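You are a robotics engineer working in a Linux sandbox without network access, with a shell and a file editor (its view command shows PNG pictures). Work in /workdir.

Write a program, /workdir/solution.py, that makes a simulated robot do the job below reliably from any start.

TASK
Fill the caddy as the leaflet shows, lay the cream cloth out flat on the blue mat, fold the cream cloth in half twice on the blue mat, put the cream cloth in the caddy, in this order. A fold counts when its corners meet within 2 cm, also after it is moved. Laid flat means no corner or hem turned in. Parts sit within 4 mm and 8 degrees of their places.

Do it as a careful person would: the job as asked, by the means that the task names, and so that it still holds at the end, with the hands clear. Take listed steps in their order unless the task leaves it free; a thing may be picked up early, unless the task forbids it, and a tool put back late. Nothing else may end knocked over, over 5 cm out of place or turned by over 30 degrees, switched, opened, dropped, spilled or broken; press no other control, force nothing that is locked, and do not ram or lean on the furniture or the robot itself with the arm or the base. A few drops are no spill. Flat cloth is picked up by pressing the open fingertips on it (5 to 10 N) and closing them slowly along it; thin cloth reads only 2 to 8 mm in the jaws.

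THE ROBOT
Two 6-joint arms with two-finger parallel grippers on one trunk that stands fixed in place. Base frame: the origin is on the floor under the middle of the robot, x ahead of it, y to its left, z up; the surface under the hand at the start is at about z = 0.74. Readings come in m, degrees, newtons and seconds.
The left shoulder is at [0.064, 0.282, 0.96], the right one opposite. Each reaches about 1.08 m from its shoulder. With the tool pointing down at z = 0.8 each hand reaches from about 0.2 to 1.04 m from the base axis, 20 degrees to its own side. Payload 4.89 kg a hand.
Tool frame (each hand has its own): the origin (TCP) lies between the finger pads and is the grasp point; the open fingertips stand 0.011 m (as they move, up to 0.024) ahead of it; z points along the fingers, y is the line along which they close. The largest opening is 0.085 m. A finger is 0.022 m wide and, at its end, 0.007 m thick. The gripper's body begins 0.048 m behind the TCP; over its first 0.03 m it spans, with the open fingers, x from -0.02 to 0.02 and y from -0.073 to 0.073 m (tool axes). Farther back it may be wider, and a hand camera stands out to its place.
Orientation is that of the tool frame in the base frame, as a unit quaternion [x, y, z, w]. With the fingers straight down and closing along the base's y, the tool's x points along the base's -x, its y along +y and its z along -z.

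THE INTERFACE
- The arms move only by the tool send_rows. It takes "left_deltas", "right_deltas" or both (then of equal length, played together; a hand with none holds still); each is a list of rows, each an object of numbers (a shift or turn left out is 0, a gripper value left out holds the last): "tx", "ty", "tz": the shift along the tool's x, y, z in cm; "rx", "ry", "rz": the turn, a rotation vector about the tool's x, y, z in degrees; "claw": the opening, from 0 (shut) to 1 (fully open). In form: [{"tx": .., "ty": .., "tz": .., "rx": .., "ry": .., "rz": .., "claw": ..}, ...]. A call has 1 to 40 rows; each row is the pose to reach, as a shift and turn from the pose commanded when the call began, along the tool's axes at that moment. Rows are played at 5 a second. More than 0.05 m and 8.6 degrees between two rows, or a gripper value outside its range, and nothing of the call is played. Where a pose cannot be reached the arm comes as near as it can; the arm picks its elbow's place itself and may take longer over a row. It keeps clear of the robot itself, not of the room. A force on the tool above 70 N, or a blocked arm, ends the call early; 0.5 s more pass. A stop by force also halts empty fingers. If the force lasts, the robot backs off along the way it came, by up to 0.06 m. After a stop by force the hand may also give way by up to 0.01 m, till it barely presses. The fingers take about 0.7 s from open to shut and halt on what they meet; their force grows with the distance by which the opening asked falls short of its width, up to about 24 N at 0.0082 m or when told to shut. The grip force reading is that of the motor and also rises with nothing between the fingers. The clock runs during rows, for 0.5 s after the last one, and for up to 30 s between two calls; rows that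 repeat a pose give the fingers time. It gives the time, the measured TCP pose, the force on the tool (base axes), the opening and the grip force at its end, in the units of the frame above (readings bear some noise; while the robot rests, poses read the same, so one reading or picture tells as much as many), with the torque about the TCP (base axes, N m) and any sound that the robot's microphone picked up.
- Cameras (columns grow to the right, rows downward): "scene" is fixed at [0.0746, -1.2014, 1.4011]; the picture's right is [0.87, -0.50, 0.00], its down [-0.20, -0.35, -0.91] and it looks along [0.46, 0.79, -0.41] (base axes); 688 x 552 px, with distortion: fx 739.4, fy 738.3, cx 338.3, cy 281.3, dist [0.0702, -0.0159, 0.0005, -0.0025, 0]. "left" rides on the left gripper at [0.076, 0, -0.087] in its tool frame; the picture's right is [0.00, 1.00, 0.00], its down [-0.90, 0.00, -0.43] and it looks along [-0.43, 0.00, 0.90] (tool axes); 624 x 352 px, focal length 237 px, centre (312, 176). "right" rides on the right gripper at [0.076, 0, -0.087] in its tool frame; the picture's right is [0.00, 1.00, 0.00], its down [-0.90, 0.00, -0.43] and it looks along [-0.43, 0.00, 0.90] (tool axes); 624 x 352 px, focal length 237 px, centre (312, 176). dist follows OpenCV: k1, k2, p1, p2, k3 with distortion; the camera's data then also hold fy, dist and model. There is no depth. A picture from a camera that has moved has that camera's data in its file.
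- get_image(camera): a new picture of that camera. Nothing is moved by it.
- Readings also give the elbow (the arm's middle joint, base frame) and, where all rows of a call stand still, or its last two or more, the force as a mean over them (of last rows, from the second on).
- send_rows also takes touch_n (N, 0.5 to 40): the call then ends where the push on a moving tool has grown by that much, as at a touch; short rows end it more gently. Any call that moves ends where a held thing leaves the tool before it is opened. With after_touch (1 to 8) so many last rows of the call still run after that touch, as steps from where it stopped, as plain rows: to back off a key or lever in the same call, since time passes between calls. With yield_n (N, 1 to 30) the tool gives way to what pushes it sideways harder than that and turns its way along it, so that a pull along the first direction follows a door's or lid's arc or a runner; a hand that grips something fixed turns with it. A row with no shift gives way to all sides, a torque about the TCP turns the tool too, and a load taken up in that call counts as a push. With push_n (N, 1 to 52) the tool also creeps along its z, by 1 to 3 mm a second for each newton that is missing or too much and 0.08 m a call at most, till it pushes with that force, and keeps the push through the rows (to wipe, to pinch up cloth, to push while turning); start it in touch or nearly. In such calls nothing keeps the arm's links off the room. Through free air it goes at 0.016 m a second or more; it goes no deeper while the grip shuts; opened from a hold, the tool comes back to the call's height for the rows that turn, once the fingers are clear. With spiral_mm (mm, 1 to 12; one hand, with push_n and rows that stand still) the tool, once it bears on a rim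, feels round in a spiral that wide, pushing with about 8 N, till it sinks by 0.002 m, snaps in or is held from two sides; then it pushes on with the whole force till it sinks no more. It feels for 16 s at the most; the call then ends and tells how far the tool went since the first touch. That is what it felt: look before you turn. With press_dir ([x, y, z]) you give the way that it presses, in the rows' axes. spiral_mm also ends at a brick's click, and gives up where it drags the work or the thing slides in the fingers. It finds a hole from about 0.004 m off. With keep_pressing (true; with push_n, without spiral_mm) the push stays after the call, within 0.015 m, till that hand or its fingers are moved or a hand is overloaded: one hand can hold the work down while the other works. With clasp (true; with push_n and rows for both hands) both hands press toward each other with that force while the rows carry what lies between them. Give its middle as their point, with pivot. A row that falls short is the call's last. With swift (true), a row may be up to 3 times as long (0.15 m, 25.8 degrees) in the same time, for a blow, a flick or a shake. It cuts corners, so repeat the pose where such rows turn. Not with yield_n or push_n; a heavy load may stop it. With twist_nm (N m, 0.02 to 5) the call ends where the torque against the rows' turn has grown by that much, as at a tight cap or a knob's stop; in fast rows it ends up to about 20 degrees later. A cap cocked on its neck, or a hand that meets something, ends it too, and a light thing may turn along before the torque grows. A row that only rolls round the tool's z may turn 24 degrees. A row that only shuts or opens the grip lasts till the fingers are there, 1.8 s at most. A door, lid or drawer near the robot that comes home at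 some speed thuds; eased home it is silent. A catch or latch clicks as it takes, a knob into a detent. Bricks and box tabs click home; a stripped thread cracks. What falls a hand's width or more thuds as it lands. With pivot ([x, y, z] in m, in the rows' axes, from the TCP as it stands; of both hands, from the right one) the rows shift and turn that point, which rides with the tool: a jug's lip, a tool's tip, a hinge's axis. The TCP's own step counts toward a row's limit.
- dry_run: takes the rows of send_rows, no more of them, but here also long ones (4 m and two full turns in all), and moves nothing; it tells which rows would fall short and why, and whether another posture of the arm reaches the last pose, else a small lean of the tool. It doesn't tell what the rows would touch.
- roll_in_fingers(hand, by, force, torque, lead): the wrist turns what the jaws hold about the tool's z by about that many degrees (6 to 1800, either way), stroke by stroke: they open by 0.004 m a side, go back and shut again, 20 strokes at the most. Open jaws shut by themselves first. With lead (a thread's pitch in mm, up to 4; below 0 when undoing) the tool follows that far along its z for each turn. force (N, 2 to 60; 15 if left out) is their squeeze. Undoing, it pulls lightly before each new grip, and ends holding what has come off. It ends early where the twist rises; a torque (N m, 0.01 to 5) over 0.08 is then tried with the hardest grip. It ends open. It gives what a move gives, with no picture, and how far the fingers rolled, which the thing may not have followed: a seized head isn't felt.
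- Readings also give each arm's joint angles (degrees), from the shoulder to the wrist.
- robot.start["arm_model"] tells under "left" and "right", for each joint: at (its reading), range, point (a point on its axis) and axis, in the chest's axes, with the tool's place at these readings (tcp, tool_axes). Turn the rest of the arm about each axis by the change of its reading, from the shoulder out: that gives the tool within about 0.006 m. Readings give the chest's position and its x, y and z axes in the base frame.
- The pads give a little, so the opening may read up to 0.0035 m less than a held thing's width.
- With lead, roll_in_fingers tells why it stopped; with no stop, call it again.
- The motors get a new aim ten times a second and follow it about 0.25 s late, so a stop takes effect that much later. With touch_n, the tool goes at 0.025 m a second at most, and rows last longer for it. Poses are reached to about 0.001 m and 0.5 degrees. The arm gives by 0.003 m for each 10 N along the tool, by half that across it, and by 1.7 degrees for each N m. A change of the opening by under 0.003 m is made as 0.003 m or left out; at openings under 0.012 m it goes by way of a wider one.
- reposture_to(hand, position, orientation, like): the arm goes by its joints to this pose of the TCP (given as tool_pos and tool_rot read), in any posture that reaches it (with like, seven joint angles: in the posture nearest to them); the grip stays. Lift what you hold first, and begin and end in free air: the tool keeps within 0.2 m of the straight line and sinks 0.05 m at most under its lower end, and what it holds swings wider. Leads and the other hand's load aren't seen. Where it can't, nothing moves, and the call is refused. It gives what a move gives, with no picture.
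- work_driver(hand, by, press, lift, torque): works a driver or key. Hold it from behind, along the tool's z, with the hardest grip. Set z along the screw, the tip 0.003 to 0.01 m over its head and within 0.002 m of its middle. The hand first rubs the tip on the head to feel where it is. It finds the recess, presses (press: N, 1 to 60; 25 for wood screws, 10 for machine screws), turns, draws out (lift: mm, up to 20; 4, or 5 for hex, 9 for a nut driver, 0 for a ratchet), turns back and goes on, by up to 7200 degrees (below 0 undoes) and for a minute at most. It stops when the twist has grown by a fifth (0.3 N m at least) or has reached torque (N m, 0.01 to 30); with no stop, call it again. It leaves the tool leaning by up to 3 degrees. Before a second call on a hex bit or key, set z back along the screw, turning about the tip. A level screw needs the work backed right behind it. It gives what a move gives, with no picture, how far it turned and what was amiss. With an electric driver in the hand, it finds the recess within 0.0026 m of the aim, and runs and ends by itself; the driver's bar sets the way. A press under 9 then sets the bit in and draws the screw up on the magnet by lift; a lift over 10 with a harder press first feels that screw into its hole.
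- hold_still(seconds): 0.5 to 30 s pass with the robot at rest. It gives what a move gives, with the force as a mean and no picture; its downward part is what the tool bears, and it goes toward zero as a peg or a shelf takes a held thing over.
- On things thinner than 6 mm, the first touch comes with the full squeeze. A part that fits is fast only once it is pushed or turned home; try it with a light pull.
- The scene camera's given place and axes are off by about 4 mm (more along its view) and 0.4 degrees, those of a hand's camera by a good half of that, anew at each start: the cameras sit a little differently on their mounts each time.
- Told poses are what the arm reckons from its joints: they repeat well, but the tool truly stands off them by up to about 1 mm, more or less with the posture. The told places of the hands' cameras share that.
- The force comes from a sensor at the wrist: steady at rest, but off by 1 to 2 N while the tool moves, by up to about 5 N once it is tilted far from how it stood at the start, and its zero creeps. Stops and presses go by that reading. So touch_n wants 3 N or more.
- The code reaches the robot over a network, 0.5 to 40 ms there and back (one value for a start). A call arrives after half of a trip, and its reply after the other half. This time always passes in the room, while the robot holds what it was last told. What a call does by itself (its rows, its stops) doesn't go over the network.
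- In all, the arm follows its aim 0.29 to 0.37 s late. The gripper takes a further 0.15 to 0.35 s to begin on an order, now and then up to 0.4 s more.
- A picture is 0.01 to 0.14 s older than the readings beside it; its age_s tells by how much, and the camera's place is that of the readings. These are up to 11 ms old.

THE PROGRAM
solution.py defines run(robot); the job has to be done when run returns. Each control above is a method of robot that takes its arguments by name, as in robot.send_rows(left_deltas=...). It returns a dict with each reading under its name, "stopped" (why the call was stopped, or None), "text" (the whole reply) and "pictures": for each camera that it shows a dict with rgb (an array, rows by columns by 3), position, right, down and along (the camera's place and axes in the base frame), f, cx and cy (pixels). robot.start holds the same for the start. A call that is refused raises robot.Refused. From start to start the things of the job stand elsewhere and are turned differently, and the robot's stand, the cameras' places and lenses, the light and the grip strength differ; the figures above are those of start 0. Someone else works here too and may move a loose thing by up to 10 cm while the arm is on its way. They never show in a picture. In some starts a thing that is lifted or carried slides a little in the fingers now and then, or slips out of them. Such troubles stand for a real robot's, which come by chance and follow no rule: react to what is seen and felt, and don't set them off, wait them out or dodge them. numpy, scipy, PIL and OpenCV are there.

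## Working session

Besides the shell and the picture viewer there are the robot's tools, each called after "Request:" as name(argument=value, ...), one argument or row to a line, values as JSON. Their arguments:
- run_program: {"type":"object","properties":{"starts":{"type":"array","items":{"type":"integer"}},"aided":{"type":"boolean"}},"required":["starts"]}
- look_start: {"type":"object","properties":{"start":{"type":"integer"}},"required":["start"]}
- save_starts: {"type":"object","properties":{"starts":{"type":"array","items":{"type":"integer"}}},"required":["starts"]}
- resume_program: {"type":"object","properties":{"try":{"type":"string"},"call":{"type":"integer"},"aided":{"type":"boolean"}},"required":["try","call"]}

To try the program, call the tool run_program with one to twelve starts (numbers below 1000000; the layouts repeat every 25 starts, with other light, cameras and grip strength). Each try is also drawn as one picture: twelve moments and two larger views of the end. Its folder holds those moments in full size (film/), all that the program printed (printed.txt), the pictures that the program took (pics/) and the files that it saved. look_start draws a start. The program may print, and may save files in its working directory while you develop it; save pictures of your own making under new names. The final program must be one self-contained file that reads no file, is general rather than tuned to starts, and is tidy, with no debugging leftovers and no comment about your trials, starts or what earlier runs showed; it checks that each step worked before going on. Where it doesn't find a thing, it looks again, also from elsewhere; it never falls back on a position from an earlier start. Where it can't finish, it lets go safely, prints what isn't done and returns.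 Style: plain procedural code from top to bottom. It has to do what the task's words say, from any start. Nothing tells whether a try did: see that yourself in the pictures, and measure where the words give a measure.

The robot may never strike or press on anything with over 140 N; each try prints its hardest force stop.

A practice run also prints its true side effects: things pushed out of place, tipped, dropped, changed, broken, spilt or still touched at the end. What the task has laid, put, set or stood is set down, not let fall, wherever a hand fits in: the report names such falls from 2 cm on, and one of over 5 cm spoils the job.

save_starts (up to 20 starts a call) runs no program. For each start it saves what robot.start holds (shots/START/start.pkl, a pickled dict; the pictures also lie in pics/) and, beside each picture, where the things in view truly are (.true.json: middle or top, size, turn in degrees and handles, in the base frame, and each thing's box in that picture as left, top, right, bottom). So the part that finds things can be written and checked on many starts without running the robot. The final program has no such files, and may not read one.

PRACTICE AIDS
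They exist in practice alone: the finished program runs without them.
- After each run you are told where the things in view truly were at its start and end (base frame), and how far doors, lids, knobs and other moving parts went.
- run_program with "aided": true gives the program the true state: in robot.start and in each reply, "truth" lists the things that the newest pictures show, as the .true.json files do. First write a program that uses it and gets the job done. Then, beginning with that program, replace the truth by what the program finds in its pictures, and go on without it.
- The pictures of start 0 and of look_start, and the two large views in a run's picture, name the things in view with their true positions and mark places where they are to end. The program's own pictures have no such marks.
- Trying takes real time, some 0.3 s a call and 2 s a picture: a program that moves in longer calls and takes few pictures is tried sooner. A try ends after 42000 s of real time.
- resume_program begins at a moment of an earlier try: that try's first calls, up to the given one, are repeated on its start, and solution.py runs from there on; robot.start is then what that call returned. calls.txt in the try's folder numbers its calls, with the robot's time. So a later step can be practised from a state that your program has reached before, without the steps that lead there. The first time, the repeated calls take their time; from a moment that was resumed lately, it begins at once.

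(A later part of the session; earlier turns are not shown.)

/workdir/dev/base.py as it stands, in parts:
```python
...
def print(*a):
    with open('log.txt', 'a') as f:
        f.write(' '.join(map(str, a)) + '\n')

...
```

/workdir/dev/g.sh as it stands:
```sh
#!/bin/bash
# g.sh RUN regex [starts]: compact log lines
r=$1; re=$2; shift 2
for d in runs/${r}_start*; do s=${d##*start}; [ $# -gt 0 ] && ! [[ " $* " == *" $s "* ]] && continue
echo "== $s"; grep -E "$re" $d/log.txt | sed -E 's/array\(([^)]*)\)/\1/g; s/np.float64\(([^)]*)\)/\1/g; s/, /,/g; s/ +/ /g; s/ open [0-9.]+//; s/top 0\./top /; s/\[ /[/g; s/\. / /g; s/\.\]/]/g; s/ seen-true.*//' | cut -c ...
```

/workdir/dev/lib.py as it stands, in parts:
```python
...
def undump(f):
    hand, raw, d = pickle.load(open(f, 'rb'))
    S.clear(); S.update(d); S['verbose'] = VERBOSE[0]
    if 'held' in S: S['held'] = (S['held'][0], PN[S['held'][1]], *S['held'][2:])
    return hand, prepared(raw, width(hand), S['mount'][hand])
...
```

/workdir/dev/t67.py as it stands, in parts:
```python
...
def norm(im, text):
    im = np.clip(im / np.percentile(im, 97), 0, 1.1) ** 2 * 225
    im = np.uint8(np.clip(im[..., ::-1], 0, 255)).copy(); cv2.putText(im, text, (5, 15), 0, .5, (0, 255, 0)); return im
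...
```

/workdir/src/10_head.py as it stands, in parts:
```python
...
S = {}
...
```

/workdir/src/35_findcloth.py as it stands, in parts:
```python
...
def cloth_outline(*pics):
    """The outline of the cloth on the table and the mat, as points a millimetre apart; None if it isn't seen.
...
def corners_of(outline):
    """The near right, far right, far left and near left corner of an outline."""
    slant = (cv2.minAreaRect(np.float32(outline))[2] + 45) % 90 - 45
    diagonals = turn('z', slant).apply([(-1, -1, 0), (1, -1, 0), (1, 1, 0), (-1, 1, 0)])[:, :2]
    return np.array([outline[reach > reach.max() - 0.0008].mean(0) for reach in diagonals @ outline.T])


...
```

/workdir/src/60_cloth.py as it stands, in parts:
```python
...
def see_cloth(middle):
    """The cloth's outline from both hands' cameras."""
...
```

Request:
run_program(
  starts=[230,232,233,234,235,236,238,239,242,245,243,231],
  aided=true,
)

```text
start 230: the program ran to its end; ended at 104 s after 53 calls; force stops 0; side effects: none; picture: runs/102_start230/film.png
truly, at the start (base frame, m): blue starch bottle middle [0.745, 0.168, 0.803], turned 101.0 degrees; yellow stain stick middle [0.758, 0.246, 0.786], turned 139.0 degrees; round clothes brush middle [0.694, 0.237, 0.793], turned -69.0 degrees; green lint roll middle [0.801, 0.325, 0.79], turned 36.0 degrees; orange stopper middle [0.671, 0.323, 0.752], turned -93.0 degrees; cream cloth middle [0.519, 0.226, 0.739], its own corners [[0.395, 0.396, 0.7], [0.393, 0.056, 0.717], [0.662, 0.062, 0.745], [0.645, 0.403, 0.741]], 96% lying open; blue mat top [0.625, -0.105, 0.744], turned -90.0 degrees; caddy top [0.573, -0.475, 0.744], turned -90.0 degrees; caddy middle [0.61, -0.475, 0.772], turned -90.0 degrees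; leaflet middle [0.961, -0.025, 0.873], turned -99.0 degrees
truly, at the end (base frame, m): blue starch bottle middle [0.745, 0.168, 0.803], turned 101.0 degrees; yellow stain stick middle [0.758, 0.246, 0.786], turned 139.0 degrees; round clothes brush middle [0.742, 0.221, 0.759], turned -103.0 degrees; green lint roll middle [0.804, 0.325, 0.79], turned 27.0 degrees; orange stopper middle [0.831, 0.373, 0.752], turned -153.0 degrees; cream cloth middle [0.693, 0.322, 0.751], its own corners [[0.809, 0.419, 0.741], [0.595, 0.322, 0.742], [0.684, 0.236, 0.77], [0.765, 0.379, 0.751]], 29% lying open; blue mat top [0.625, -0.105, 0.744], turned -90.0 degrees; caddy top [0.573, -0.475, 0.744], turned -90.0 degrees; leaflet middle [0.961, -0.025, 0.873], turned -99.0 degrees
Trying again: test: one hand was opened
Trying again: the right hand fell short of its goal

start 232: the program ran to its end; ended at 201 s after 111 calls; force stops 3, the hardest at 142 N; side effects: none; picture: runs/102_start232/film.png
truly, at the start (base frame, m): blue starch bottle middle [0.774, 0.258, 0.803], turned -73.0 degrees; yellow stain stick middle [0.764, 0.402, 0.786], turned -116.0 degrees; round clothes brush middle [0.853, 0.402, 0.793], turned 63.0 degrees; green lint roll middle [0.734, 0.169, 0.79], turned -22.0 degrees; orange stopper middle [0.87, 0.218, 0.752], turned -172.0 degrees; cream cloth middle [0.564, 0.284, 0.738], its own corners [[0.443, 0.468, 0.712], [0.446, 0.127, 0.695], [0.69, 0.106, 0.741], [0.705, 0.447, 0.741]], 95% lying open; blue mat top [0.675, -0.105, 0.744], turned -90.0 degrees; caddy top [0.623, -0.475, 0.744], turned -90.0 degrees
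truly, at the end (base frame, m): blue starch bottle middle [0.898, 0.3, 0.761], turned -52.0 degrees; yellow stain stick middle [0.803, 0.405, 0.752], turned -35.0 degrees; round clothes brush middle [0.853, 0.402, 0.793], turned 63.0 degrees; green lint roll middle [0.865, 0.153, 0.79], turned -12.0 degrees; orange stopper middle [0.87, 0.218, 0.752], turned -172.0 degrees; cream cloth middle [0.751, 0.378, 0.751], its own corners [[0.647, 0.347, 0.741], [0.807, 0.262, 0.741], [0.811, 0.291, 0.742], [0.781, 0.531, 0.732]], 29% lying open; blue mat top [0.675, -0.105, 0.744], turned -90.0 degrees; caddy top [0.623, -0.475, 0.744], turned -90.0 degrees; leaflet middle [1.021, -0.072, 0.873], turned -91.0 degrees
Trying again: test: one hand was opened
Trying again: the left hand fell short of its goal
Trying again: the left hand fell short of its goal
Trying again: stopped in row 4 (right hand): the force on the tool passed its limit at 142 N (the readings are from after the stop); the commanded pose is now the measured one
Trying again: stopped in row 4 (right hand): the force on the tool passed its limit at 88 N (the readings are from after the stop); the commanded pose is now the measured one
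Trying again: stopped in row 4 (right hand): the force on the tool passed its limit at 140 N (the readings are from after the stop); the commanded pose is now the measured one
Trying again: the right hand fell short of its goal
Trying again: the fingertips did not meet the cloth

start 233: the program ran to its end; ended at 222 s after 109 calls; force stops 0; side effects: none; picture: runs/102_start233/film.png
truly, at the start (base frame, m): blue starch bottle middle [0.69, 0.08, 0.803], turned 168.0 degrees; yellow stain stick middle [0.706, 0.294, 0.786], turned 30.0 degrees; round clothes brush middle [0.642, 0.35, 0.794], turned -88.0 degrees; green lint roll middle [0.854, 0.265, 0.79], turned 151.0 degrees; orange stopper middle [0.759, 0.211, 0.752], turned -45.0 degrees; cream cloth middle [0.52, 0.176, 0.739], its own corners [[0.393, 0.337, 0.694], [0.394, -0.002, 0.732], [0.672, 0.019, 0.745], [0.637, 0.354, 0.74]], 98% lying open; blue mat top [0.625, -0.155, 0.744], turned -90.0 degrees; caddy top [0.573, -0.525, 0.744], turned -90.0 degrees; caddy middle [0.61, -0.525, 0.772], turned -90.0 degrees; leaflet middle [0.953, -0.189, 0.873], turned -94.0 degrees
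truly, at the end (base frame, m): blue starch bottle middle [0.69, 0.08, 0.803], turned 168.0 degrees; yellow stain stick middle [0.706, 0.294, 0.786], turned 30.0 degrees; round clothes brush middle [0.642, 0.351, 0.793], turned -89.0 degrees; green lint roll middle [0.854, 0.265, 0.79], turned 151.0 degrees; orange stopper middle [0.759, 0.211, 0.752], turned -45.0 degrees; cream cloth middle [0.658, -0.151, 0.754], its own corners [[0.503, -0.14, 0.745], [0.515, -0.18, 0.746], [0.769, -0.155, 0.745], [0.748, -0.132, 0.744]], 29% lying open; blue mat top [0.625, -0.155, 0.744], turned -90.0 degrees; caddy top [0.573, -0.525, 0.744], turned -90.0 degrees; caddy middle [0.61, -0.525, 0.772], turned -90.0 degrees; leaflet middle [0.953, -0.189, 0.873], turned -94.0 degrees
Trying again: test: one hand was opened
Trying again: the left hand fell short of its goal
Trying again: the left hand fell short of its goal
Trying again: the left hand fell short of its goal
Trying again: the left hand fell short of its goal
Trying again: the left hand fell short of its goal
Trying again: the left hand fell short of its goal

start 234: the program ran to its end; ended at 118 s after 66 calls; force stops 0; side effects: none; picture: runs/102_start234/film.png
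truly, at the start (base frame, m): blue starch bottle middle [0.924, 0.105, 0.803], turned -161.0 degrees; yellow stain stick middle [0.784, 0.079, 0.786], turned 73.0 degrees; round clothes brush middle [0.828, 0.22, 0.793], turned -81.0 degrees; green lint roll middle [0.817, 0.144, 0.79], turned 40.0 degrees; orange stopper middle [0.915, 0.241, 0.752], turned -5.0 degrees; cream cloth middle [0.639, 0.214, 0.74], its own corners [[0.511, 0.404, 0.741], [0.489, 0.065, 0.719], [0.758, 0.03, 0.745], [0.791, 0.37, 0.741]], 100% lying open; blue mat top [0.725, -0.155, 0.744], turned -90.0 degrees; caddy top [0.673, -0.525, 0.744], turned -90.0 degrees; caddy middle [0.71, -0.525, 0.772], turned -90.0 degrees
truly, at the end (base frame, m): blue starch bottle middle [0.924, 0.105, 0.803], turned -161.0 degrees; yellow stain stick middle [0.784, 0.079, 0.786], turned 72.0 degrees; round clothes brush middle [0.828, 0.22, 0.793], turned -81.0 degrees; green lint roll middle [0.817, 0.144, 0.79], turned 40.0 degrees; orange stopper middle [0.915, 0.241, 0.752], turned -5.0 degrees; cream cloth middle [0.646, -0.166, 0.752], its own corners [[0.558, -0.105, 0.745], [0.553, -0.162, 0.745], [0.793, -0.193, 0.745], [0.767, -0.145, 0.745]], 28% lying open; blue mat top [0.725, -0.155, 0.744], turned -90.0 degrees; caddy top [0.673, -0.525, 0.744], turned -90.0 degrees; caddy middle [0.71, -0.525, 0.772], turned -90.0 degrees; leaflet middle [1.049, -0.187, 0.873], turned -94.0 degrees
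Trying again: test: one hand was opened
Trying again: the left hand fell short of its goal

start 235: the program ran to its end; ended at 145 s after 77 calls; force stops 0; side effects: none; picture: runs/102_start235/film.png
truly, at the start (base frame, m): blue starch bottle middle [0.935, 0.313, 0.803], turned -83.0 degrees; yellow stain stick middle [0.968, 0.056, 0.786], turned -118.0 degrees; round clothes brush middle [0.963, 0.159, 0.793], turned -173.0 degrees; green lint roll middle [0.853, 0.287, 0.79], turned 57.0 degrees; orange stopper middle [0.831, 0.208, 0.752], turned -70.0 degrees; cream cloth middle [0.591, 0.257, 0.741], its own corners [[0.437, 0.417, 0.719], [0.464, 0.078, 0.741], [0.745, 0.101, 0.746], [0.709, 0.44, 0.741]], 100% lying open; blue mat top [0.675, -0.105, 0.744], turned -90.0 degrees; caddy top [0.623, -0.475, 0.744], turned -90.0 degrees; caddy middle [0.66, -0.475, 0.772], turned -90.0 degrees
truly, at the end (base frame, m): blue starch bottle middle [0.935, 0.313, 0.803], turned -83.0 degrees; yellow stain stick middle [0.968, 0.056, 0.786], turned -118.0 degrees; round clothes brush middle [0.963, 0.159, 0.793], turned -173.0 degrees; green lint roll middle [0.853, 0.287, 0.79], turned 57.0 degrees; orange stopper middle [0.831, 0.208, 0.752], turned -70.0 degrees; cream cloth middle [0.545, -0.021, 0.738], its own corners [[0.455, -0.117, 0.688], [0.441, -0.119, 0.705], [0.688, -0.08, 0.746], [0.682, -0.079, 0.745]], 44% lying open; blue mat top [0.675, -0.105, 0.744], turned -90.0 degrees; caddy top [0.623, -0.475, 0.744], turned -90.0 degrees; leaflet middle [1.0, -0.237, 0.873], turned -109.0 degrees; caddy middle [0.66, -0.475, 0.772], turned -90.0 degrees
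Trying again: test: one hand was opened
Trying again: the left hand fell short of its goal

start 236: the program ran to its end; ended at 449 s after 231 calls; force stops 0; side effects: none; picture: runs/102_start236/film.png
truly, at the start (base frame, m): blue starch bottle middle [0.768, 0.124, 0.803], turned 41.0 degrees; yellow stain stick middle [0.832, 0.078, 0.786], turned 136.0 degrees; round clothes brush middle [0.819, 0.288, 0.793], turned -156.0 degrees; green lint roll middle [0.745, 0.288, 0.79], turned -86.0 degrees; orange stopper middle [0.68, 0.193, 0.752], turned -84.0 degrees; cream cloth middle [0.526, 0.208, 0.74], its own corners [[0.397, 0.397, 0.737], [0.397, 0.06, 0.699], [0.646, 0.027, 0.745], [0.677, 0.364, 0.741]], 100% lying open; blue mat top [0.625, -0.155, 0.744], turned -90.0 degrees; caddy top [0.573, -0.525, 0.744], turned -90.0 degrees; caddy middle [0.61, -0.525, 0.772], turned -90.0 degrees
truly, at the end (base frame, m): blue starch bottle middle [0.768, 0.124, 0.803], turned 41.0 degrees; yellow stain stick middle [0.832, 0.078, 0.786], turned 136.0 degrees; round clothes brush middle [0.819, 0.288, 0.793], turned -156.0 degrees; green lint roll middle [0.745, 0.288, 0.79], turned -86.0 degrees; orange stopper middle [0.68, 0.193, 0.752], turned -84.0 degrees; cream cloth middle [0.599, -0.139, 0.745], its own corners [[0.457, 0.042, 0.745], [0.458, -0.297, 0.745], [0.73, -0.31, 0.745], [0.711, 0.01, 0.745]], 97% lying open; blue mat top [0.625, -0.155, 0.744], turned -90.0 degrees; caddy top [0.573, -0.525, 0.744], turned -90.0 degrees; caddy middle [0.61, -0.525, 0.772], turned -90.0 degrees; leaflet middle [0.983, -0.261, 0.873], turned -85.0 degrees
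Trying again: test: one hand was opened
Trying again: the left hand fell short of its goal
Trying again: the left hand fell short of its goal

start 238: the program ran to its end; ended at 232 s after 137 calls; force stops 0; side effects: pressing cloth on the floor; picture: runs/102_start238/film.png
truly, at the start (base frame, m): blue starch bottle middle [0.734, 0.417, 0.803], turned 5.0 degrees; yellow stain stick middle [0.926, 0.233, 0.786], turned 152.0 degrees; round clothes brush middle [0.882, 0.06, 0.793], turned -159.0 degrees; green lint roll middle [0.746, 0.166, 0.79], turned 144.0 degrees; orange stopper middle [0.754, 0.285, 0.752], turned 64.0 degrees; cream cloth middle [0.527, 0.241, 0.74], its own corners [[0.391, 0.423, 0.729], [0.39, 0.082, 0.713], [0.656, 0.064, 0.745], [0.668, 0.405, 0.741]], 100% lying open; blue mat top [0.625, -0.105, 0.744], turned -90.0 degrees; caddy top [0.573, -0.475, 0.744], turned -90.0 degrees; leaflet middle [0.963, -0.24, 0.873], turned -78.0 degrees; caddy middle [0.61, -0.475, 0.772], turned -90.0 degrees
truly, at the end (base frame, m): blue starch bottle middle [0.734, 0.417, 0.803], turned 5.0 degrees; yellow stain stick middle [0.926, 0.233, 0.786], turned 152.0 degrees; round clothes brush middle [0.882, 0.06, 0.793], turned -159.0 degrees; green lint roll middle [0.746, 0.166, 0.79], turned 144.0 degrees; orange stopper middle [0.754, 0.285, 0.752], turned 64.0 degrees; blue mat top [0.625, -0.105, 0.744], turned -90.0 degrees; caddy top [0.573, -0.475, 0.744], turned -90.0 degrees; caddy middle [0.61, -0.475, 0.772], turned -90.0 degrees; leaflet middle [0.963, -0.24, 0.873], turned -78.0 degrees
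Trying again: test: one hand was opened
Trying again: the cloth was not found
Trying again: the cloth was not found
Trying again: the cloth was not found
Trying again: the cloth was not found
Trying again: the cloth was not found
Trying again: the cloth was not found
Trying again: the cloth was not found
Trying again: the cloth was not found
Trying again: the cloth was not found
Trying again: the cloth was not found
Trying again: the cloth was not found

start 239: the program ran to its end; ended at 208 s after 98 calls; force stops 0; side effects: none; picture: runs/102_start239/film.png
truly, at the start (base frame, m): blue starch bottle middle [0.95, 0.272, 0.803], turned 148.0 degrees; yellow stain stick middle [0.709, 0.385, 0.786], turned 141.0 degrees; round clothes brush middle [0.723, 0.308, 0.794], turned -139.0 degrees; green lint roll middle [0.863, 0.305, 0.79], turned 80.0 degrees; orange stopper middle [0.772, 0.221, 0.752], turned 68.0 degrees; cream cloth middle [0.575, 0.284, 0.74], its own corners [[0.44, 0.448, 0.705], [0.443, 0.111, 0.733], [0.722, 0.126, 0.745], [0.696, 0.46, 0.741]], 99% lying open; blue mat top [0.675, -0.055, 0.744], turned -90.0 degrees; caddy top [0.623, -0.425, 0.744], turned -90.0 degrees; caddy middle [0.66, -0.425, 0.772], turned -90.0 degrees
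truly, at the end (base frame, m): blue starch bottle middle [0.95, 0.272, 0.803], turned 148.0 degrees; yellow stain stick middle [0.708, 0.386, 0.786], turned 140.0 degrees; round clothes brush middle [0.723, 0.307, 0.794], turned -138.0 degrees; green lint roll middle [0.863, 0.305, 0.79], turned 80.0 degrees; orange stopper middle [0.772, 0.221, 0.752], turned 68.0 degrees; cream cloth middle [0.509, 0.002, 0.746], its own corners [[0.45, -0.086, 0.743], [0.453, -0.082, 0.746], [0.45, -0.083, 0.74], [0.447, -0.08, 0.74]], 26% lying open; blue mat top [0.675, -0.055, 0.744], turned -90.0 degrees; caddy top [0.623, -0.425, 0.744], turned -90.0 degrees; caddy middle [0.66, -0.425, 0.772], turned -90.0 degrees
Trying again: test: one hand was opened
Trying again: the left hand fell short of its goal

start 242: the program ran to its end; ended at 201 s after 93 calls; force stops 0; side effects: none; picture: runs/102_start242/film.png
truly, at the start (base frame, m): blue starch bottle middle [0.802, 0.309, 0.803], turned -172.0 degrees; yellow stain stick middle [0.894, 0.201, 0.786], turned -50.0 degrees; round clothes brush middle [0.726, 0.41, 0.793], turned 76.0 degrees; green lint roll middle [0.984, 0.277, 0.79], turned -79.0 degrees; orange stopper middle [0.809, 0.492, 0.752], turned 43.0 degrees; cream cloth middle [0.567, 0.41, 0.739], its own corners [[0.444, 0.597, 0.721], [0.445, 0.26, 0.693], [0.688, 0.229, 0.745], [0.715, 0.568, 0.741]], 96% lying open; blue mat top [0.675, 0.045, 0.744], turned -90.0 degrees; caddy top [0.623, -0.325, 0.744], turned -90.0 degrees; caddy middle [0.66, -0.325, 0.772], turned -90.0 degrees
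truly, at the end (base frame, m): blue starch bottle middle [0.802, 0.309, 0.803], turned -172.0 degrees; yellow stain stick middle [0.894, 0.201, 0.786], turned -50.0 degrees; round clothes brush middle [0.726, 0.41, 0.793], turned 76.0 degrees; green lint roll middle [0.984, 0.277, 0.79], turned -79.0 degrees; orange stopper middle [0.809, 0.492, 0.752], turned 43.0 degrees; cream cloth middle [0.629, -0.322, 0.749], its own corners [[0.612, -0.426, 0.747], [0.62, -0.422, 0.749], [0.61, -0.423, 0.746], [0.61, -0.421, 0.747]], 27% lying open; blue mat top [0.675, 0.045, 0.744], turned -90.0 degrees; caddy top [0.623, -0.325, 0.744], turned -90.0 degrees; caddy middle [0.66, -0.325, 0.772], turned -90.0 degrees

start 245: the program ran to its end; ended at 211 s after 98 calls; force stops 0; side effects: none; picture: runs/102_start245/film.png
truly, at the start (base frame, m): blue starch bottle middle [0.93, 0.282, 0.803], turned 66.0 degrees; yellow stain stick middle [0.836, 0.348, 0.786], turned -12.0 degrees; round clothes brush middle [1.017, 0.3, 0.793], turned 179.0 degrees; green lint roll middle [0.861, 0.459, 0.79], turned 57.0 degrees; orange stopper middle [0.775, 0.333, 0.752], turned 77.0 degrees; cream cloth middle [0.623, 0.387, 0.74], its own corners [[0.493, 0.566, 0.716], [0.491, 0.226, 0.713], [0.757, 0.215, 0.745], [0.761, 0.555, 0.741]], 100% lying open; blue mat top [0.725, 0.045, 0.744], turned -90.0 degrees; caddy top [0.673, -0.325, 0.744], turned -90.0 degrees; caddy middle [0.71, -0.325, 0.772], turned -90.0 degrees
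truly, at the end (base frame, m): blue starch bottle middle [0.93, 0.282, 0.803], turned 66.0 degrees; yellow stain stick middle [0.836, 0.348, 0.786], turned -12.0 degrees; round clothes brush middle [1.017, 0.3, 0.793], turned 179.0 degrees; green lint roll middle [0.861, 0.459, 0.79], turned 57.0 degrees; orange stopper middle [0.775, 0.333, 0.752], turned 77.0 degrees; cream cloth middle [0.677, -0.321, 0.749], its own corners [[0.661, -0.428, 0.747], [0.671, -0.422, 0.749], [0.667, -0.42, 0.746], [0.656, -0.422, 0.746]], 27% lying open; blue mat top [0.725, 0.045, 0.744], turned -90.0 degrees; caddy top [0.673, -0.325, 0.744], turned -90.0 degrees; caddy middle [0.71, -0.325, 0.772], turned -90.0 degrees

start 243: the program ran to its end; ended at 195 s after 92 calls; force stops 0; side effects: none; picture: runs/102_start243/film.png
truly, at the start (base frame, m): blue starch bottle middle [0.941, 0.137, 0.803], turned 56.0 degrees; yellow stain stick middle [0.891, 0.354, 0.786], turned -137.0 degrees; round clothes brush middle [0.9, 0.267, 0.793], turned 124.0 degrees; green lint roll middle [0.96, 0.353, 0.79], turned 3.0 degrees; orange stopper middle [0.848, 0.174, 0.752], turned -172.0 degrees; cream cloth middle [0.668, 0.247, 0.739], its own corners [[0.544, 0.43, 0.715], [0.547, 0.09, 0.698], [0.795, 0.07, 0.745], [0.809, 0.411, 0.741]], 96% lying open; blue mat top [0.775, -0.105, 0.744], turned -90.0 degrees; caddy top [0.723, -0.475, 0.744], turned -90.0 degrees
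truly, at the end (base frame, m): blue starch bottle middle [0.941, 0.137, 0.803], turned 56.0 degrees; yellow stain stick middle [0.891, 0.354, 0.786], turned -137.0 degrees; round clothes brush middle [0.9, 0.267, 0.793], turned 124.0 degrees; green lint roll middle [0.96, 0.353, 0.79], turned 3.0 degrees; orange stopper middle [0.848, 0.174, 0.752], turned -172.0 degrees; cream cloth middle [0.73, -0.474, 0.749], its own corners [[0.71, -0.578, 0.749], [0.72, -0.573, 0.749], [0.711, -0.575, 0.746], [0.707, -0.571, 0.749]], 27% lying open; blue mat top [0.775, -0.105, 0.744], turned -90.0 degrees; caddy top [0.723, -0.475, 0.744], turned -90.0 degrees; caddy middle [0.76, -0.475, 0.772], turned -90.0 degrees

start 231: the program ran to its end; ended at 261 s after 130 calls; force stops 0; side effects: none; picture: runs/102_start231/film.png
truly, at the start (base frame, m): blue starch bottle middle [1.03, 0.228, 0.803], turned 91.0 degrees; yellow stain stick middle [0.815, 0.379, 0.786], turned 153.0 degrees; round clothes brush middle [0.958, 0.242, 0.793], turned 84.0 degrees; green lint roll middle [0.954, 0.357, 0.79], turned 74.0 degrees; orange stopper middle [0.817, 0.234, 0.752], turned -113.0 degrees; cream cloth middle [0.666, 0.322, 0.739], its own corners [[0.543, 0.481, 0.688], [0.544, 0.143, 0.73], [0.819, 0.182, 0.742], [0.781, 0.501, 0.741]], 93% lying open; blue mat top [0.775, -0.055, 0.744], turned -90.0 degrees; caddy top [0.723, -0.425, 0.744], turned -90.0 degrees
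truly, at the end (base frame, m): blue starch bottle middle [1.03, 0.228, 0.803], turned 91.0 degrees; yellow stain stick middle [0.815, 0.379, 0.786], turned 153.0 degrees; round clothes brush middle [0.958, 0.242, 0.793], turned 84.0 degrees; green lint roll middle [0.954, 0.357, 0.79], turned 74.0 degrees; orange stopper middle [0.817, 0.234, 0.752], turned -113.0 degrees; cream cloth middle [0.731, -0.423, 0.75], its own corners [[0.708, -0.526, 0.746], [0.714, -0.523, 0.748], [0.709, -0.523, 0.746], [0.704, -0.517, 0.746]], 26% lying open; blue mat top [0.775, -0.055, 0.744], turned -90.0 degrees; caddy top [0.723, -0.425, 0.744], turned -90.0 degrees; caddy middle [0.76, -0.425, 0.772], turned -90.0 degrees
```

```bash
cd /workdir; for s in 230 232 233 234 235 236 238 239; do echo "== $s"; awk '/TROUBLE test/{f=1} f' runs/102_start$s/log.txt | grep -vE "lacks|press|shut|size" | sed -E 's/array\(([^)]*)\)/\1/g; s/, /,/g; s/ +/ /g; s/ seen-true.*//; s/(left|right)_joint angles: \[[^]]*\]//g' | cut -c1-250 | head -${N:-14}; done
```

```text
== 230
 56.9 TROUBLE test: one hand was opened [[0.5605,0.3746,0.9874],[0.5624,0.086 ,0.9866]]
 73.4 cloth 0.02103 true [[-128,197,4],[14,176,7],[-46,320,1],[-73,388,-3]] open 0.24 top 0.795 PAIRS [-142. 21.] [-27. 68.]
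 73.4 STEP lay_flat
 94.0 cloth 0.02528 true [[-30,427,-2],[48,347,32],[141,483,7],[183,524,-3]] open 0.27 top 0.786 PAIRS [-78. 80.] [42. 41.]
 99.8 short right [0.0013 0.004 0.0255]   left joints allow a turn about the tool's z of: [30.0,-310.0] right joints allow a turn about the tool's z of: [180.0,-160.0]
 99.8 TROUBLE the right hand fell short of its goal [[0.7849,0.4083,0.7989],[0.6637,0.275 ,0.8252]]
 103.9 short right [ 0.0058 -0.0066 -0.0305]   left joints allow a turn about the tool's z of: [20.0,-320.0] right joints allow a turn about the tool's z of: [180.0,-160.0]
 103.9 GAVE UP the right hand fell short of its goal
== 232
 49.5 TROUBLE test: one hand was opened [[0.6066,0.4223,0.9863],[0.6069,0.1325,0.986 ]]
 66.0 cloth 0.02051 true [[-92,377,-3],[-65,397,-1],[34,533,-2],[-132,565,-2]] open 0.24 top 0.791 PAIRS [-27. -20.] [-166. 32.]
 66.0 STEP lay_flat
 79.7 short left [-0.0195 -0.0209]   right hand out of reach,approached as far as the arm can: row 29 (row 29: joint 3 at its end (1 is at the shoulder); short by 0.001 m and 0.0 degrees) left joints allow a turn about the tool's z of: [60.0,-280.0] 
 79.7 TROUBLE the left hand fell short of its goal [[0.8346,0.5625,0.7482],[0.8054,0.2624,0.7682]]
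 93.0 cloth 0.02498 true [[111,371,-3],[121,399,-2],[114,638,-18],[-32,457,-3]] open 0.29 top 0.797 PAIRS [-10. -28.] [-146. -181.]
 93.0 STEP lay_flat
 107.5 short left [-0.1919 -0.0816]   right hand out of reach,approached as far as the arm can: row 3 (row 3: joint 3 at its end (1 is at the shoulder); short by 0.0 m and 0.0 degrees) left joints allow a turn about the tool's z of: [80.0,-270.0] rig
 107.5 TROUBLE the left hand fell short of its goal [[0.7988,0.4906,0.7917],[0.8075,0.2804,0.7673]]
 120.7 cloth 0.02576 true [[132,367,-3],[136,396,-2],[114,636,-15],[-28,452,-3]] open 0.29 top 0.793 PAIRS [ -4. -29.] [-142. -184.]
 120.7 STEP lay_flat
 122.6 TROUBLE stopped in row 4 (right hand): the force on the tool passed its limit at 142 N (the readings are from after the stop); the commanded pose is now the measured one [[0.776 ,0.4785,0.8483],[0.8184,0.2749,0.8515]]
 134.2 cloth 0.02577 true [[132,367,-3],[136,396,-2],[114,636,-15],[-28,452,-3]] open 0.29 top 0.793 PAIRS [ -4. -29.] [-142. -184.]
 134.2 STEP lay_flat
== 233
 106.1 TROUBLE test: one hand was opened [[ 0.4822,-0.1358, 0.937 ],[ 0.7304,-0.1438, 0.9364]]
 120.8 cloth 0.02333 true [[-110,-25,2],[144,0,1],[123,23,0],[-122,15,1]] open 0.29 top 0.785 B-T near [-12. 40. -1.] far [-21. 23.]
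 120.8 STEP lay_flat
 124.7 short left [-0.04 0.0359 0.0446]   right hand out of reach,approached as far as the arm can: row 14 (row 14: the arm would meet the other arm; short by 0.004 m and 3.0 degrees) left joints allow a turn about the tool's z of: [0.0,-230.0] right
 124.7 TROUBLE the left hand fell short of its goal [[ 0.7243,-0.1071, 0.8736],[ 0.7163,-0.1956, 0.8742]]
 137.6 cloth 0.0234 true [[-110,-25,2],[144,0,1],[123,23,0],[-122,15,1]] open 0.29 top 0.785 B-T near [-12. 40. -1.] far [-21. 23.]
 137.6 STEP lay_flat
 141.5 short left [-0.0407 0.036 0.0467]   right hand out of reach,approached as far as the arm can: row 14 (row 14: the arm would meet the other arm; short by 0.004 m and 3.0 degrees) left joints allow a turn about the tool's z of: [0.0,-230.0] righ
 141.5 TROUBLE the left hand fell short of its goal [[ 0.7234,-0.107 , 0.8757],[ 0.715 ,-0.1955, 0.8738]]
 154.6 cloth 0.0234 true [[-110,-25,2],[144,0,1],[123,23,0],[-122,15,1]] open 0.29 top 0.785 B-T near [-12. 40. -1.] far [-21. 23.]
 154.6 STEP lay_flat
 158.5 short left [-0.0405 0.0362 0.0452]   right hand out of reach,approached as far as the arm can: row 14 (row 14: the arm would meet the other arm; short by 0.004 m and 4.0 degrees) left joints allow a turn about the tool's z of: [110.0,-230.0] r
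 158.5 TROUBLE the left hand fell short of its goal [[ 0.723 ,-0.1063, 0.8742],[ 0.7152,-0.1959, 0.8737]]
 171.7 cloth 0.02343 true [[-110,-25,2],[144,0,1],[123,23,0],[-122,15,1]] open 0.29 top 0.785 B-T near [-12. 40. -1.] far [-21. 23.]
== 234
 94.4 TROUBLE test: one hand was opened [[ 0.5829,-0.154 , 0.9362],[ 0.8305,-0.1617, 0.9359]]
 109.5 cloth 0.02382 true [[-172,-7,1],[68,-38,1],[42,10,1],[-167,50,1]] open 0.28 top 0.778 B-T near [ 5. 57. 0.] far [-26. 48.]
 109.5 STEP lay_flat
 115.1 short left [0.0132 0.0147 0.0007]   left joints allow a turn about the tool's z of: [110.0,-230.0] right joints allow a turn about the tool's z of: [70.0,-270.0]
 115.1 TROUBLE the left hand fell short of its goal [[ 0.7358,-0.0826, 0.8297],[ 0.7375,-0.2133, 0.8279]]
 117.9 short left [-0.0187 -0.0205 0.0035]   left joints allow a turn about the tool's z of: [110.0,-240.0] right joints allow a turn about the tool's z of: [80.0,-260.0]
 117.9 GAVE UP the left hand fell short of its goal
== 235
 121.0 TROUBLE test: one hand was opened [[0.4811,0.0638,0.8965],[ 0.4821,-0.0735, 0.8956]]
 136.7 cloth 0.03509 true [[-234,-14,-39],[13,25,2],[7,26,1],[-220,-12,-56]] open 0.44 top 0.757 B-T near [ 14. 2. -17.] far [-6. 1.]
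 136.7 STEP lay_flat
 142.3 short left [ 0.0093 0.0081 -0.0006]   left joints allow a turn about the tool's z of: [100.0,-240.0] right joints allow a turn about the tool's z of: [60.0,-280.0]
 142.3 TROUBLE the left hand fell short of its goal [[0.6611,0.0751,0.8284],[ 0.659 ,-0.0624, 0.8275]]
 145.3 short left [-0.0134 -0.0116 0.0033]   left joints allow a turn about the tool's z of: [90.0,-250.0] right joints allow a turn about the tool's z of: [70.0,-270.0]
 145.3 GAVE UP the left hand fell short of its goal
== 236
 126.0 TROUBLE test: one hand was opened [[0.4317,0.012 ,0.8963],[ 0.432 ,-0.1249, 0.8962]]
 142.4 cloth 0.03558 true [[-225,59,-64],[-8,26,1],[-15,26,1],[-219,60,-75]] open 0.44 top 0.757 B-T near [ 6. 1. -11.] far [-7. 0.]
 142.4 STEP lay_flat
 167.8 cloth 0.04294 true [[-238,84,-16],[27,13,1],[10,17,1],[-240,91,-35]] open 0.51 top 0.762 B-T near [ -2. 7. -19.] far [-17. 4.]
 181.5 hold? [(0.0015,34.9),(0.0015,34.8)]
 184.7 hang [(0.0015,34.7),(0.0015,34.5)] true [[-189,-75,31],[-164,-79,230],[-179,106,91],[-121,121,5]] open 0.12 top 1.009 sides 201 232 105 209
 193.0 short left [ 0.0037 0.0131 -0.004 ]   left joints allow a turn about the tool's z of: [110.0,-230.0] right joints allow a turn about the tool's z of: [260.0,-90.0]
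 193.0 TROUBLE the left hand fell short of its goal [[ 0.692 ,-0.0685, 0.8439],[ 0.6899,-0.2414, 0.8463]]
 205.0 cloth 0.05288 true [[-100,-81,1],[125,-100,1],[-16,125,0],[-105,105,1]] open 0.58 top 0.773 sides 226 266 91 186
 205.0 STEP lay_flat
 229.8 cloth 0.05749 true [[-105,-84,1],[165,-131,1],[1,118,1],[-98,103,1]] open 0.64 top 0.773 sides 274 298 100 187
 244.6 hold? [(0.0025,28.6),(0.0019,35.)]
 248.2 hang [(0.0025,28.),(0.0019,34.4)] true [[-201,-35,42],[-161,-82,230],[-151,134,128],[-205,109,16]] open 0.17 top 1.014 sides 198 239 127 146
 260.4 cloth 0.04929 true [[-83,-42,1],[115,-93,1],[31,153,0],[-98,161,1]] open 0.55 top 0.773 sides 204 260 129 204
== 238
 129.7 TROUBLE test: one hand was opened [[0.4428,0.0655,1.0316],[ 0.444 ,-0.0719, 1.0323]]
 147.9 TROUBLE the cloth was not found [[0.7248,0.2957,1.0207],[ 0.5595,-0.3651, 0.9799]]
 156.4 TROUBLE the cloth was not found [[0.7246,0.296 ,1.0192],[ 0.5594,-0.3653, 0.9799]]
 164.8 TROUBLE the cloth was not found [[0.7247,0.2952,1.0209],[ 0.5593,-0.3651, 0.98 ]]
 173.2 TROUBLE the cloth was not found [[0.7258,0.295 ,1.0188],[ 0.5595,-0.3651, 0.9799]]
 181.6 TROUBLE the cloth was not found [[0.7256,0.2955,1.0208],[ 0.5594,-0.3652, 0.9799]]
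 189.9 TROUBLE the cloth was not found [[0.7248,0.295 ,1.0193],[ 0.5595,-0.3652, 0.9799]]
 198.3 TROUBLE the cloth was not found [[0.7255,0.2951,1.0199],[ 0.5595,-0.365 , 0.98 ]]
 206.8 TROUBLE the cloth was not found [[0.7248,0.2959,1.02 ],[ 0.5594,-0.3649, 0.9801]]
 215.4 TROUBLE the cloth was not found [[0.7252,0.2959,1.0209],[ 0.5593,-0.3654, 0.98 ]]
 223.9 TROUBLE the cloth was not found [[0.7245,0.2956,1.0203],[ 0.5594,-0.3652, 0.9799]]
 232.3 TROUBLE the cloth was not found [[0.7241,0.2955,1.0193],[ 0.5594,-0.3652, 0.9799]]
 232.3 GAVE UP the cloth could not be folded and put away
== 239
 186.6 TROUBLE test: one hand was opened [[0.5599,0.3692,0.9804],[ 0.4599,-0.0619, 0.7708]]
 198.7 cloth 0.01808 at [-225,-28,-2] [[3,1,4],[0,0,-2],[-3,3,-2],[0,-3,1]] top 0.774 SPREAD 9
 198.7 STEP lay_flat
 204.4 short left [0.01 0.0069 0. ]   left joints allow a turn about the tool's z of: [100.0,-240.0] right joints allow a turn about the tool's z of: [60.0,-280.0]
 204.4 TROUBLE the left hand fell short of its goal [[0.5615,0.0654,0.829 ],[ 0.5567,-0.0606, 0.8278]]
 207.6 short left [-0.0141 -0.0121 0.0026]   left joints allow a turn about the tool's z of: [100.0,-240.0] right joints allow a turn about the tool's z of: [60.0,-280.0]
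 207.6 GAVE UP the left hand fell short of its goal
```

```bash
cd /workdir; cat > dev/t69.py <<'E'
exec(open('/workdir/dev/lib.py').read())
for d in sorted(glob.glob('/workdir/runs/096_start20[23]') + glob.glob('/workdir/runs/101_start22[78]') + glob.glob('/workdir/runs/101_start216')):
    fs = sorted(glob.glob(d + '/d*see_cloth.pkl'))
    o = cloth_outline(*[undump(f)[1] for f in fs[:2]])
    c = corners_of(o)
    print(d[-12:], np.round((c - S['mat'][:2]) * 1000).astype(int).tolist(), np.linalg.norm(c[2] - c[1] - (0, 0.04)))
E
python3 dev/t69.py; for d in runs/101* runs/102_start24[235] runs/102_start231 runs/102_start239; do grep -B3 "STEP stow" $d/log.txt | grep size | cut -c8- | tr '\n' ' '; done; echo; grep -h size runs/102_start239/log.txt runs/102_start235/log.txt | tail -20; W=150 dev/g.sh 102 'cloth 0.02|scooped at|END' 231 242 243 245
```

```text
096_start202 [[-165, 220], [-34, 211], [-11, 442], [-175, 447]] 0.19237983262286115
096_start203 [[-166, 220], [-35, 211], [-11, 443], [-176, 448]] 0.1934941859591654
101_start216 [[-210, 212], [28, 204], [49, 514], [-210, 551]] 0.270854665826528
101_start227 [[-167, 221], [-35, 212], [-11, 444], [-174, 448]] 0.1930608712297758
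101_start228 [[-165, 220], [-34, 212], [-10, 442], [-175, 446]] 0.1915097908724253
  size [152.5503 175.5816] 0.9044   size [154.6423 175.6954] 0.92   size [147. 179.] 0.9114   size [148.8134 177.4105] 0.9052   size [150.4309 177.6814] 0.8896   size [151.5035 170.78  ] 0.9462   size [154.9155 177.4165] 0.9087   size [149.0052 178.791 ] 0.8975   size [155.7617 174.5296] 0.9143   size [152.214  176.4127] 0.9026   size [153.3849 172.3195] 0.9064   size [154.161  173.7186] 0.9229   size [150.4553 176.5184] 0.9009   size [154.3934 173.2442] 0.9117   size [151.7667 178.4161] 0.9054   size [147. 181.] 0.8977   size [150.2862 176.347 ] 0.9037 
  29.9   size [256.8426 345.2702] 0.9285
  87.1   size [292.0468 348.2549] 0.9172
 119.4   size [174.4576 268.2798] 0.913
 150.7   size [150.2862 176.347 ] 0.9037
 198.7   size [119. 168.] 0.9044
  28.5   size [280.2612 350.8923] 0.9142
  78.1   size [292. 350.] 0.9238
 108.3   size [177. 266.] 0.9159
 136.7   size [174.9157 232.931 ] 0.8613
== 231
 213.1 cloth 0.02388 at [-176,-60,2] [[4,-1,2],[-1,-3,-1],[-3,7,0],[1,-3,0]] top 784 SPREAD 11
 244.9 scooped at [-226,-41,22] [[1,-2,0],[0,-2,-3],[0,7,-1],[-2,-4,2]] top 782 SPREAD 12
 261.5 END at [-66,-467,3] [[5,-1,1],[0,-1,-1],[-5,5,-1],[-1,-4,-1]] top 784 SPREAD 12
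== 242
 148.6 cloth 0.02393 at [-171,-114,2] [[6,0,2],[-2,0,-1],[-2,2,0],[-1,-2,0]] top 773 SPREAD 9
 184.5 scooped at [-226,-108,20] [[3,0,-2],[-1,0,-2],[-1,3,0],[-1,-2,2]] top 768 SPREAD 6
 200.5 END at [-62,-468,3] [[7,1,2],[-3,0,-1],[-3,2,0],[-1,-3,0]] top 765 SPREAD 10
== 243
 144.5 cloth 0.02438 at [-168,-7,2] [[8,0,2],[-2,-2,-1],[-4,5,0],[0,-2,0]] top 773 SPREAD 13
 177.1 scooped at [-225,2,21] [[3,-1,-2],[-1,-2,-1],[-2,5,1],[-1,-3,2]] top 768 SPREAD 8
 194.6 END at [-63,-469,4] [[8,1,1],[-1,-1,-2],[-5,3,1],[-2,-4,1]] top 766 SPREAD 13
== 245
 147.5 cloth 0.02452 at [-172,-128,3] [[6,0,3],[1,-2,-2],[-4,5,-1],[-1,-3,1]] top 775 SPREAD 12
 195.3 scooped at [-224,-134,20] [[3,1,0],[1,-2,-6],[-3,4,2],[0,-4,3]] top 767 SPREAD 11
 211.3 END at [-61,-468,3] [[7,1,2],[3,3,-1],[-8,1,-1],[-3,-5,0]] top 767 SPREAD 15
```

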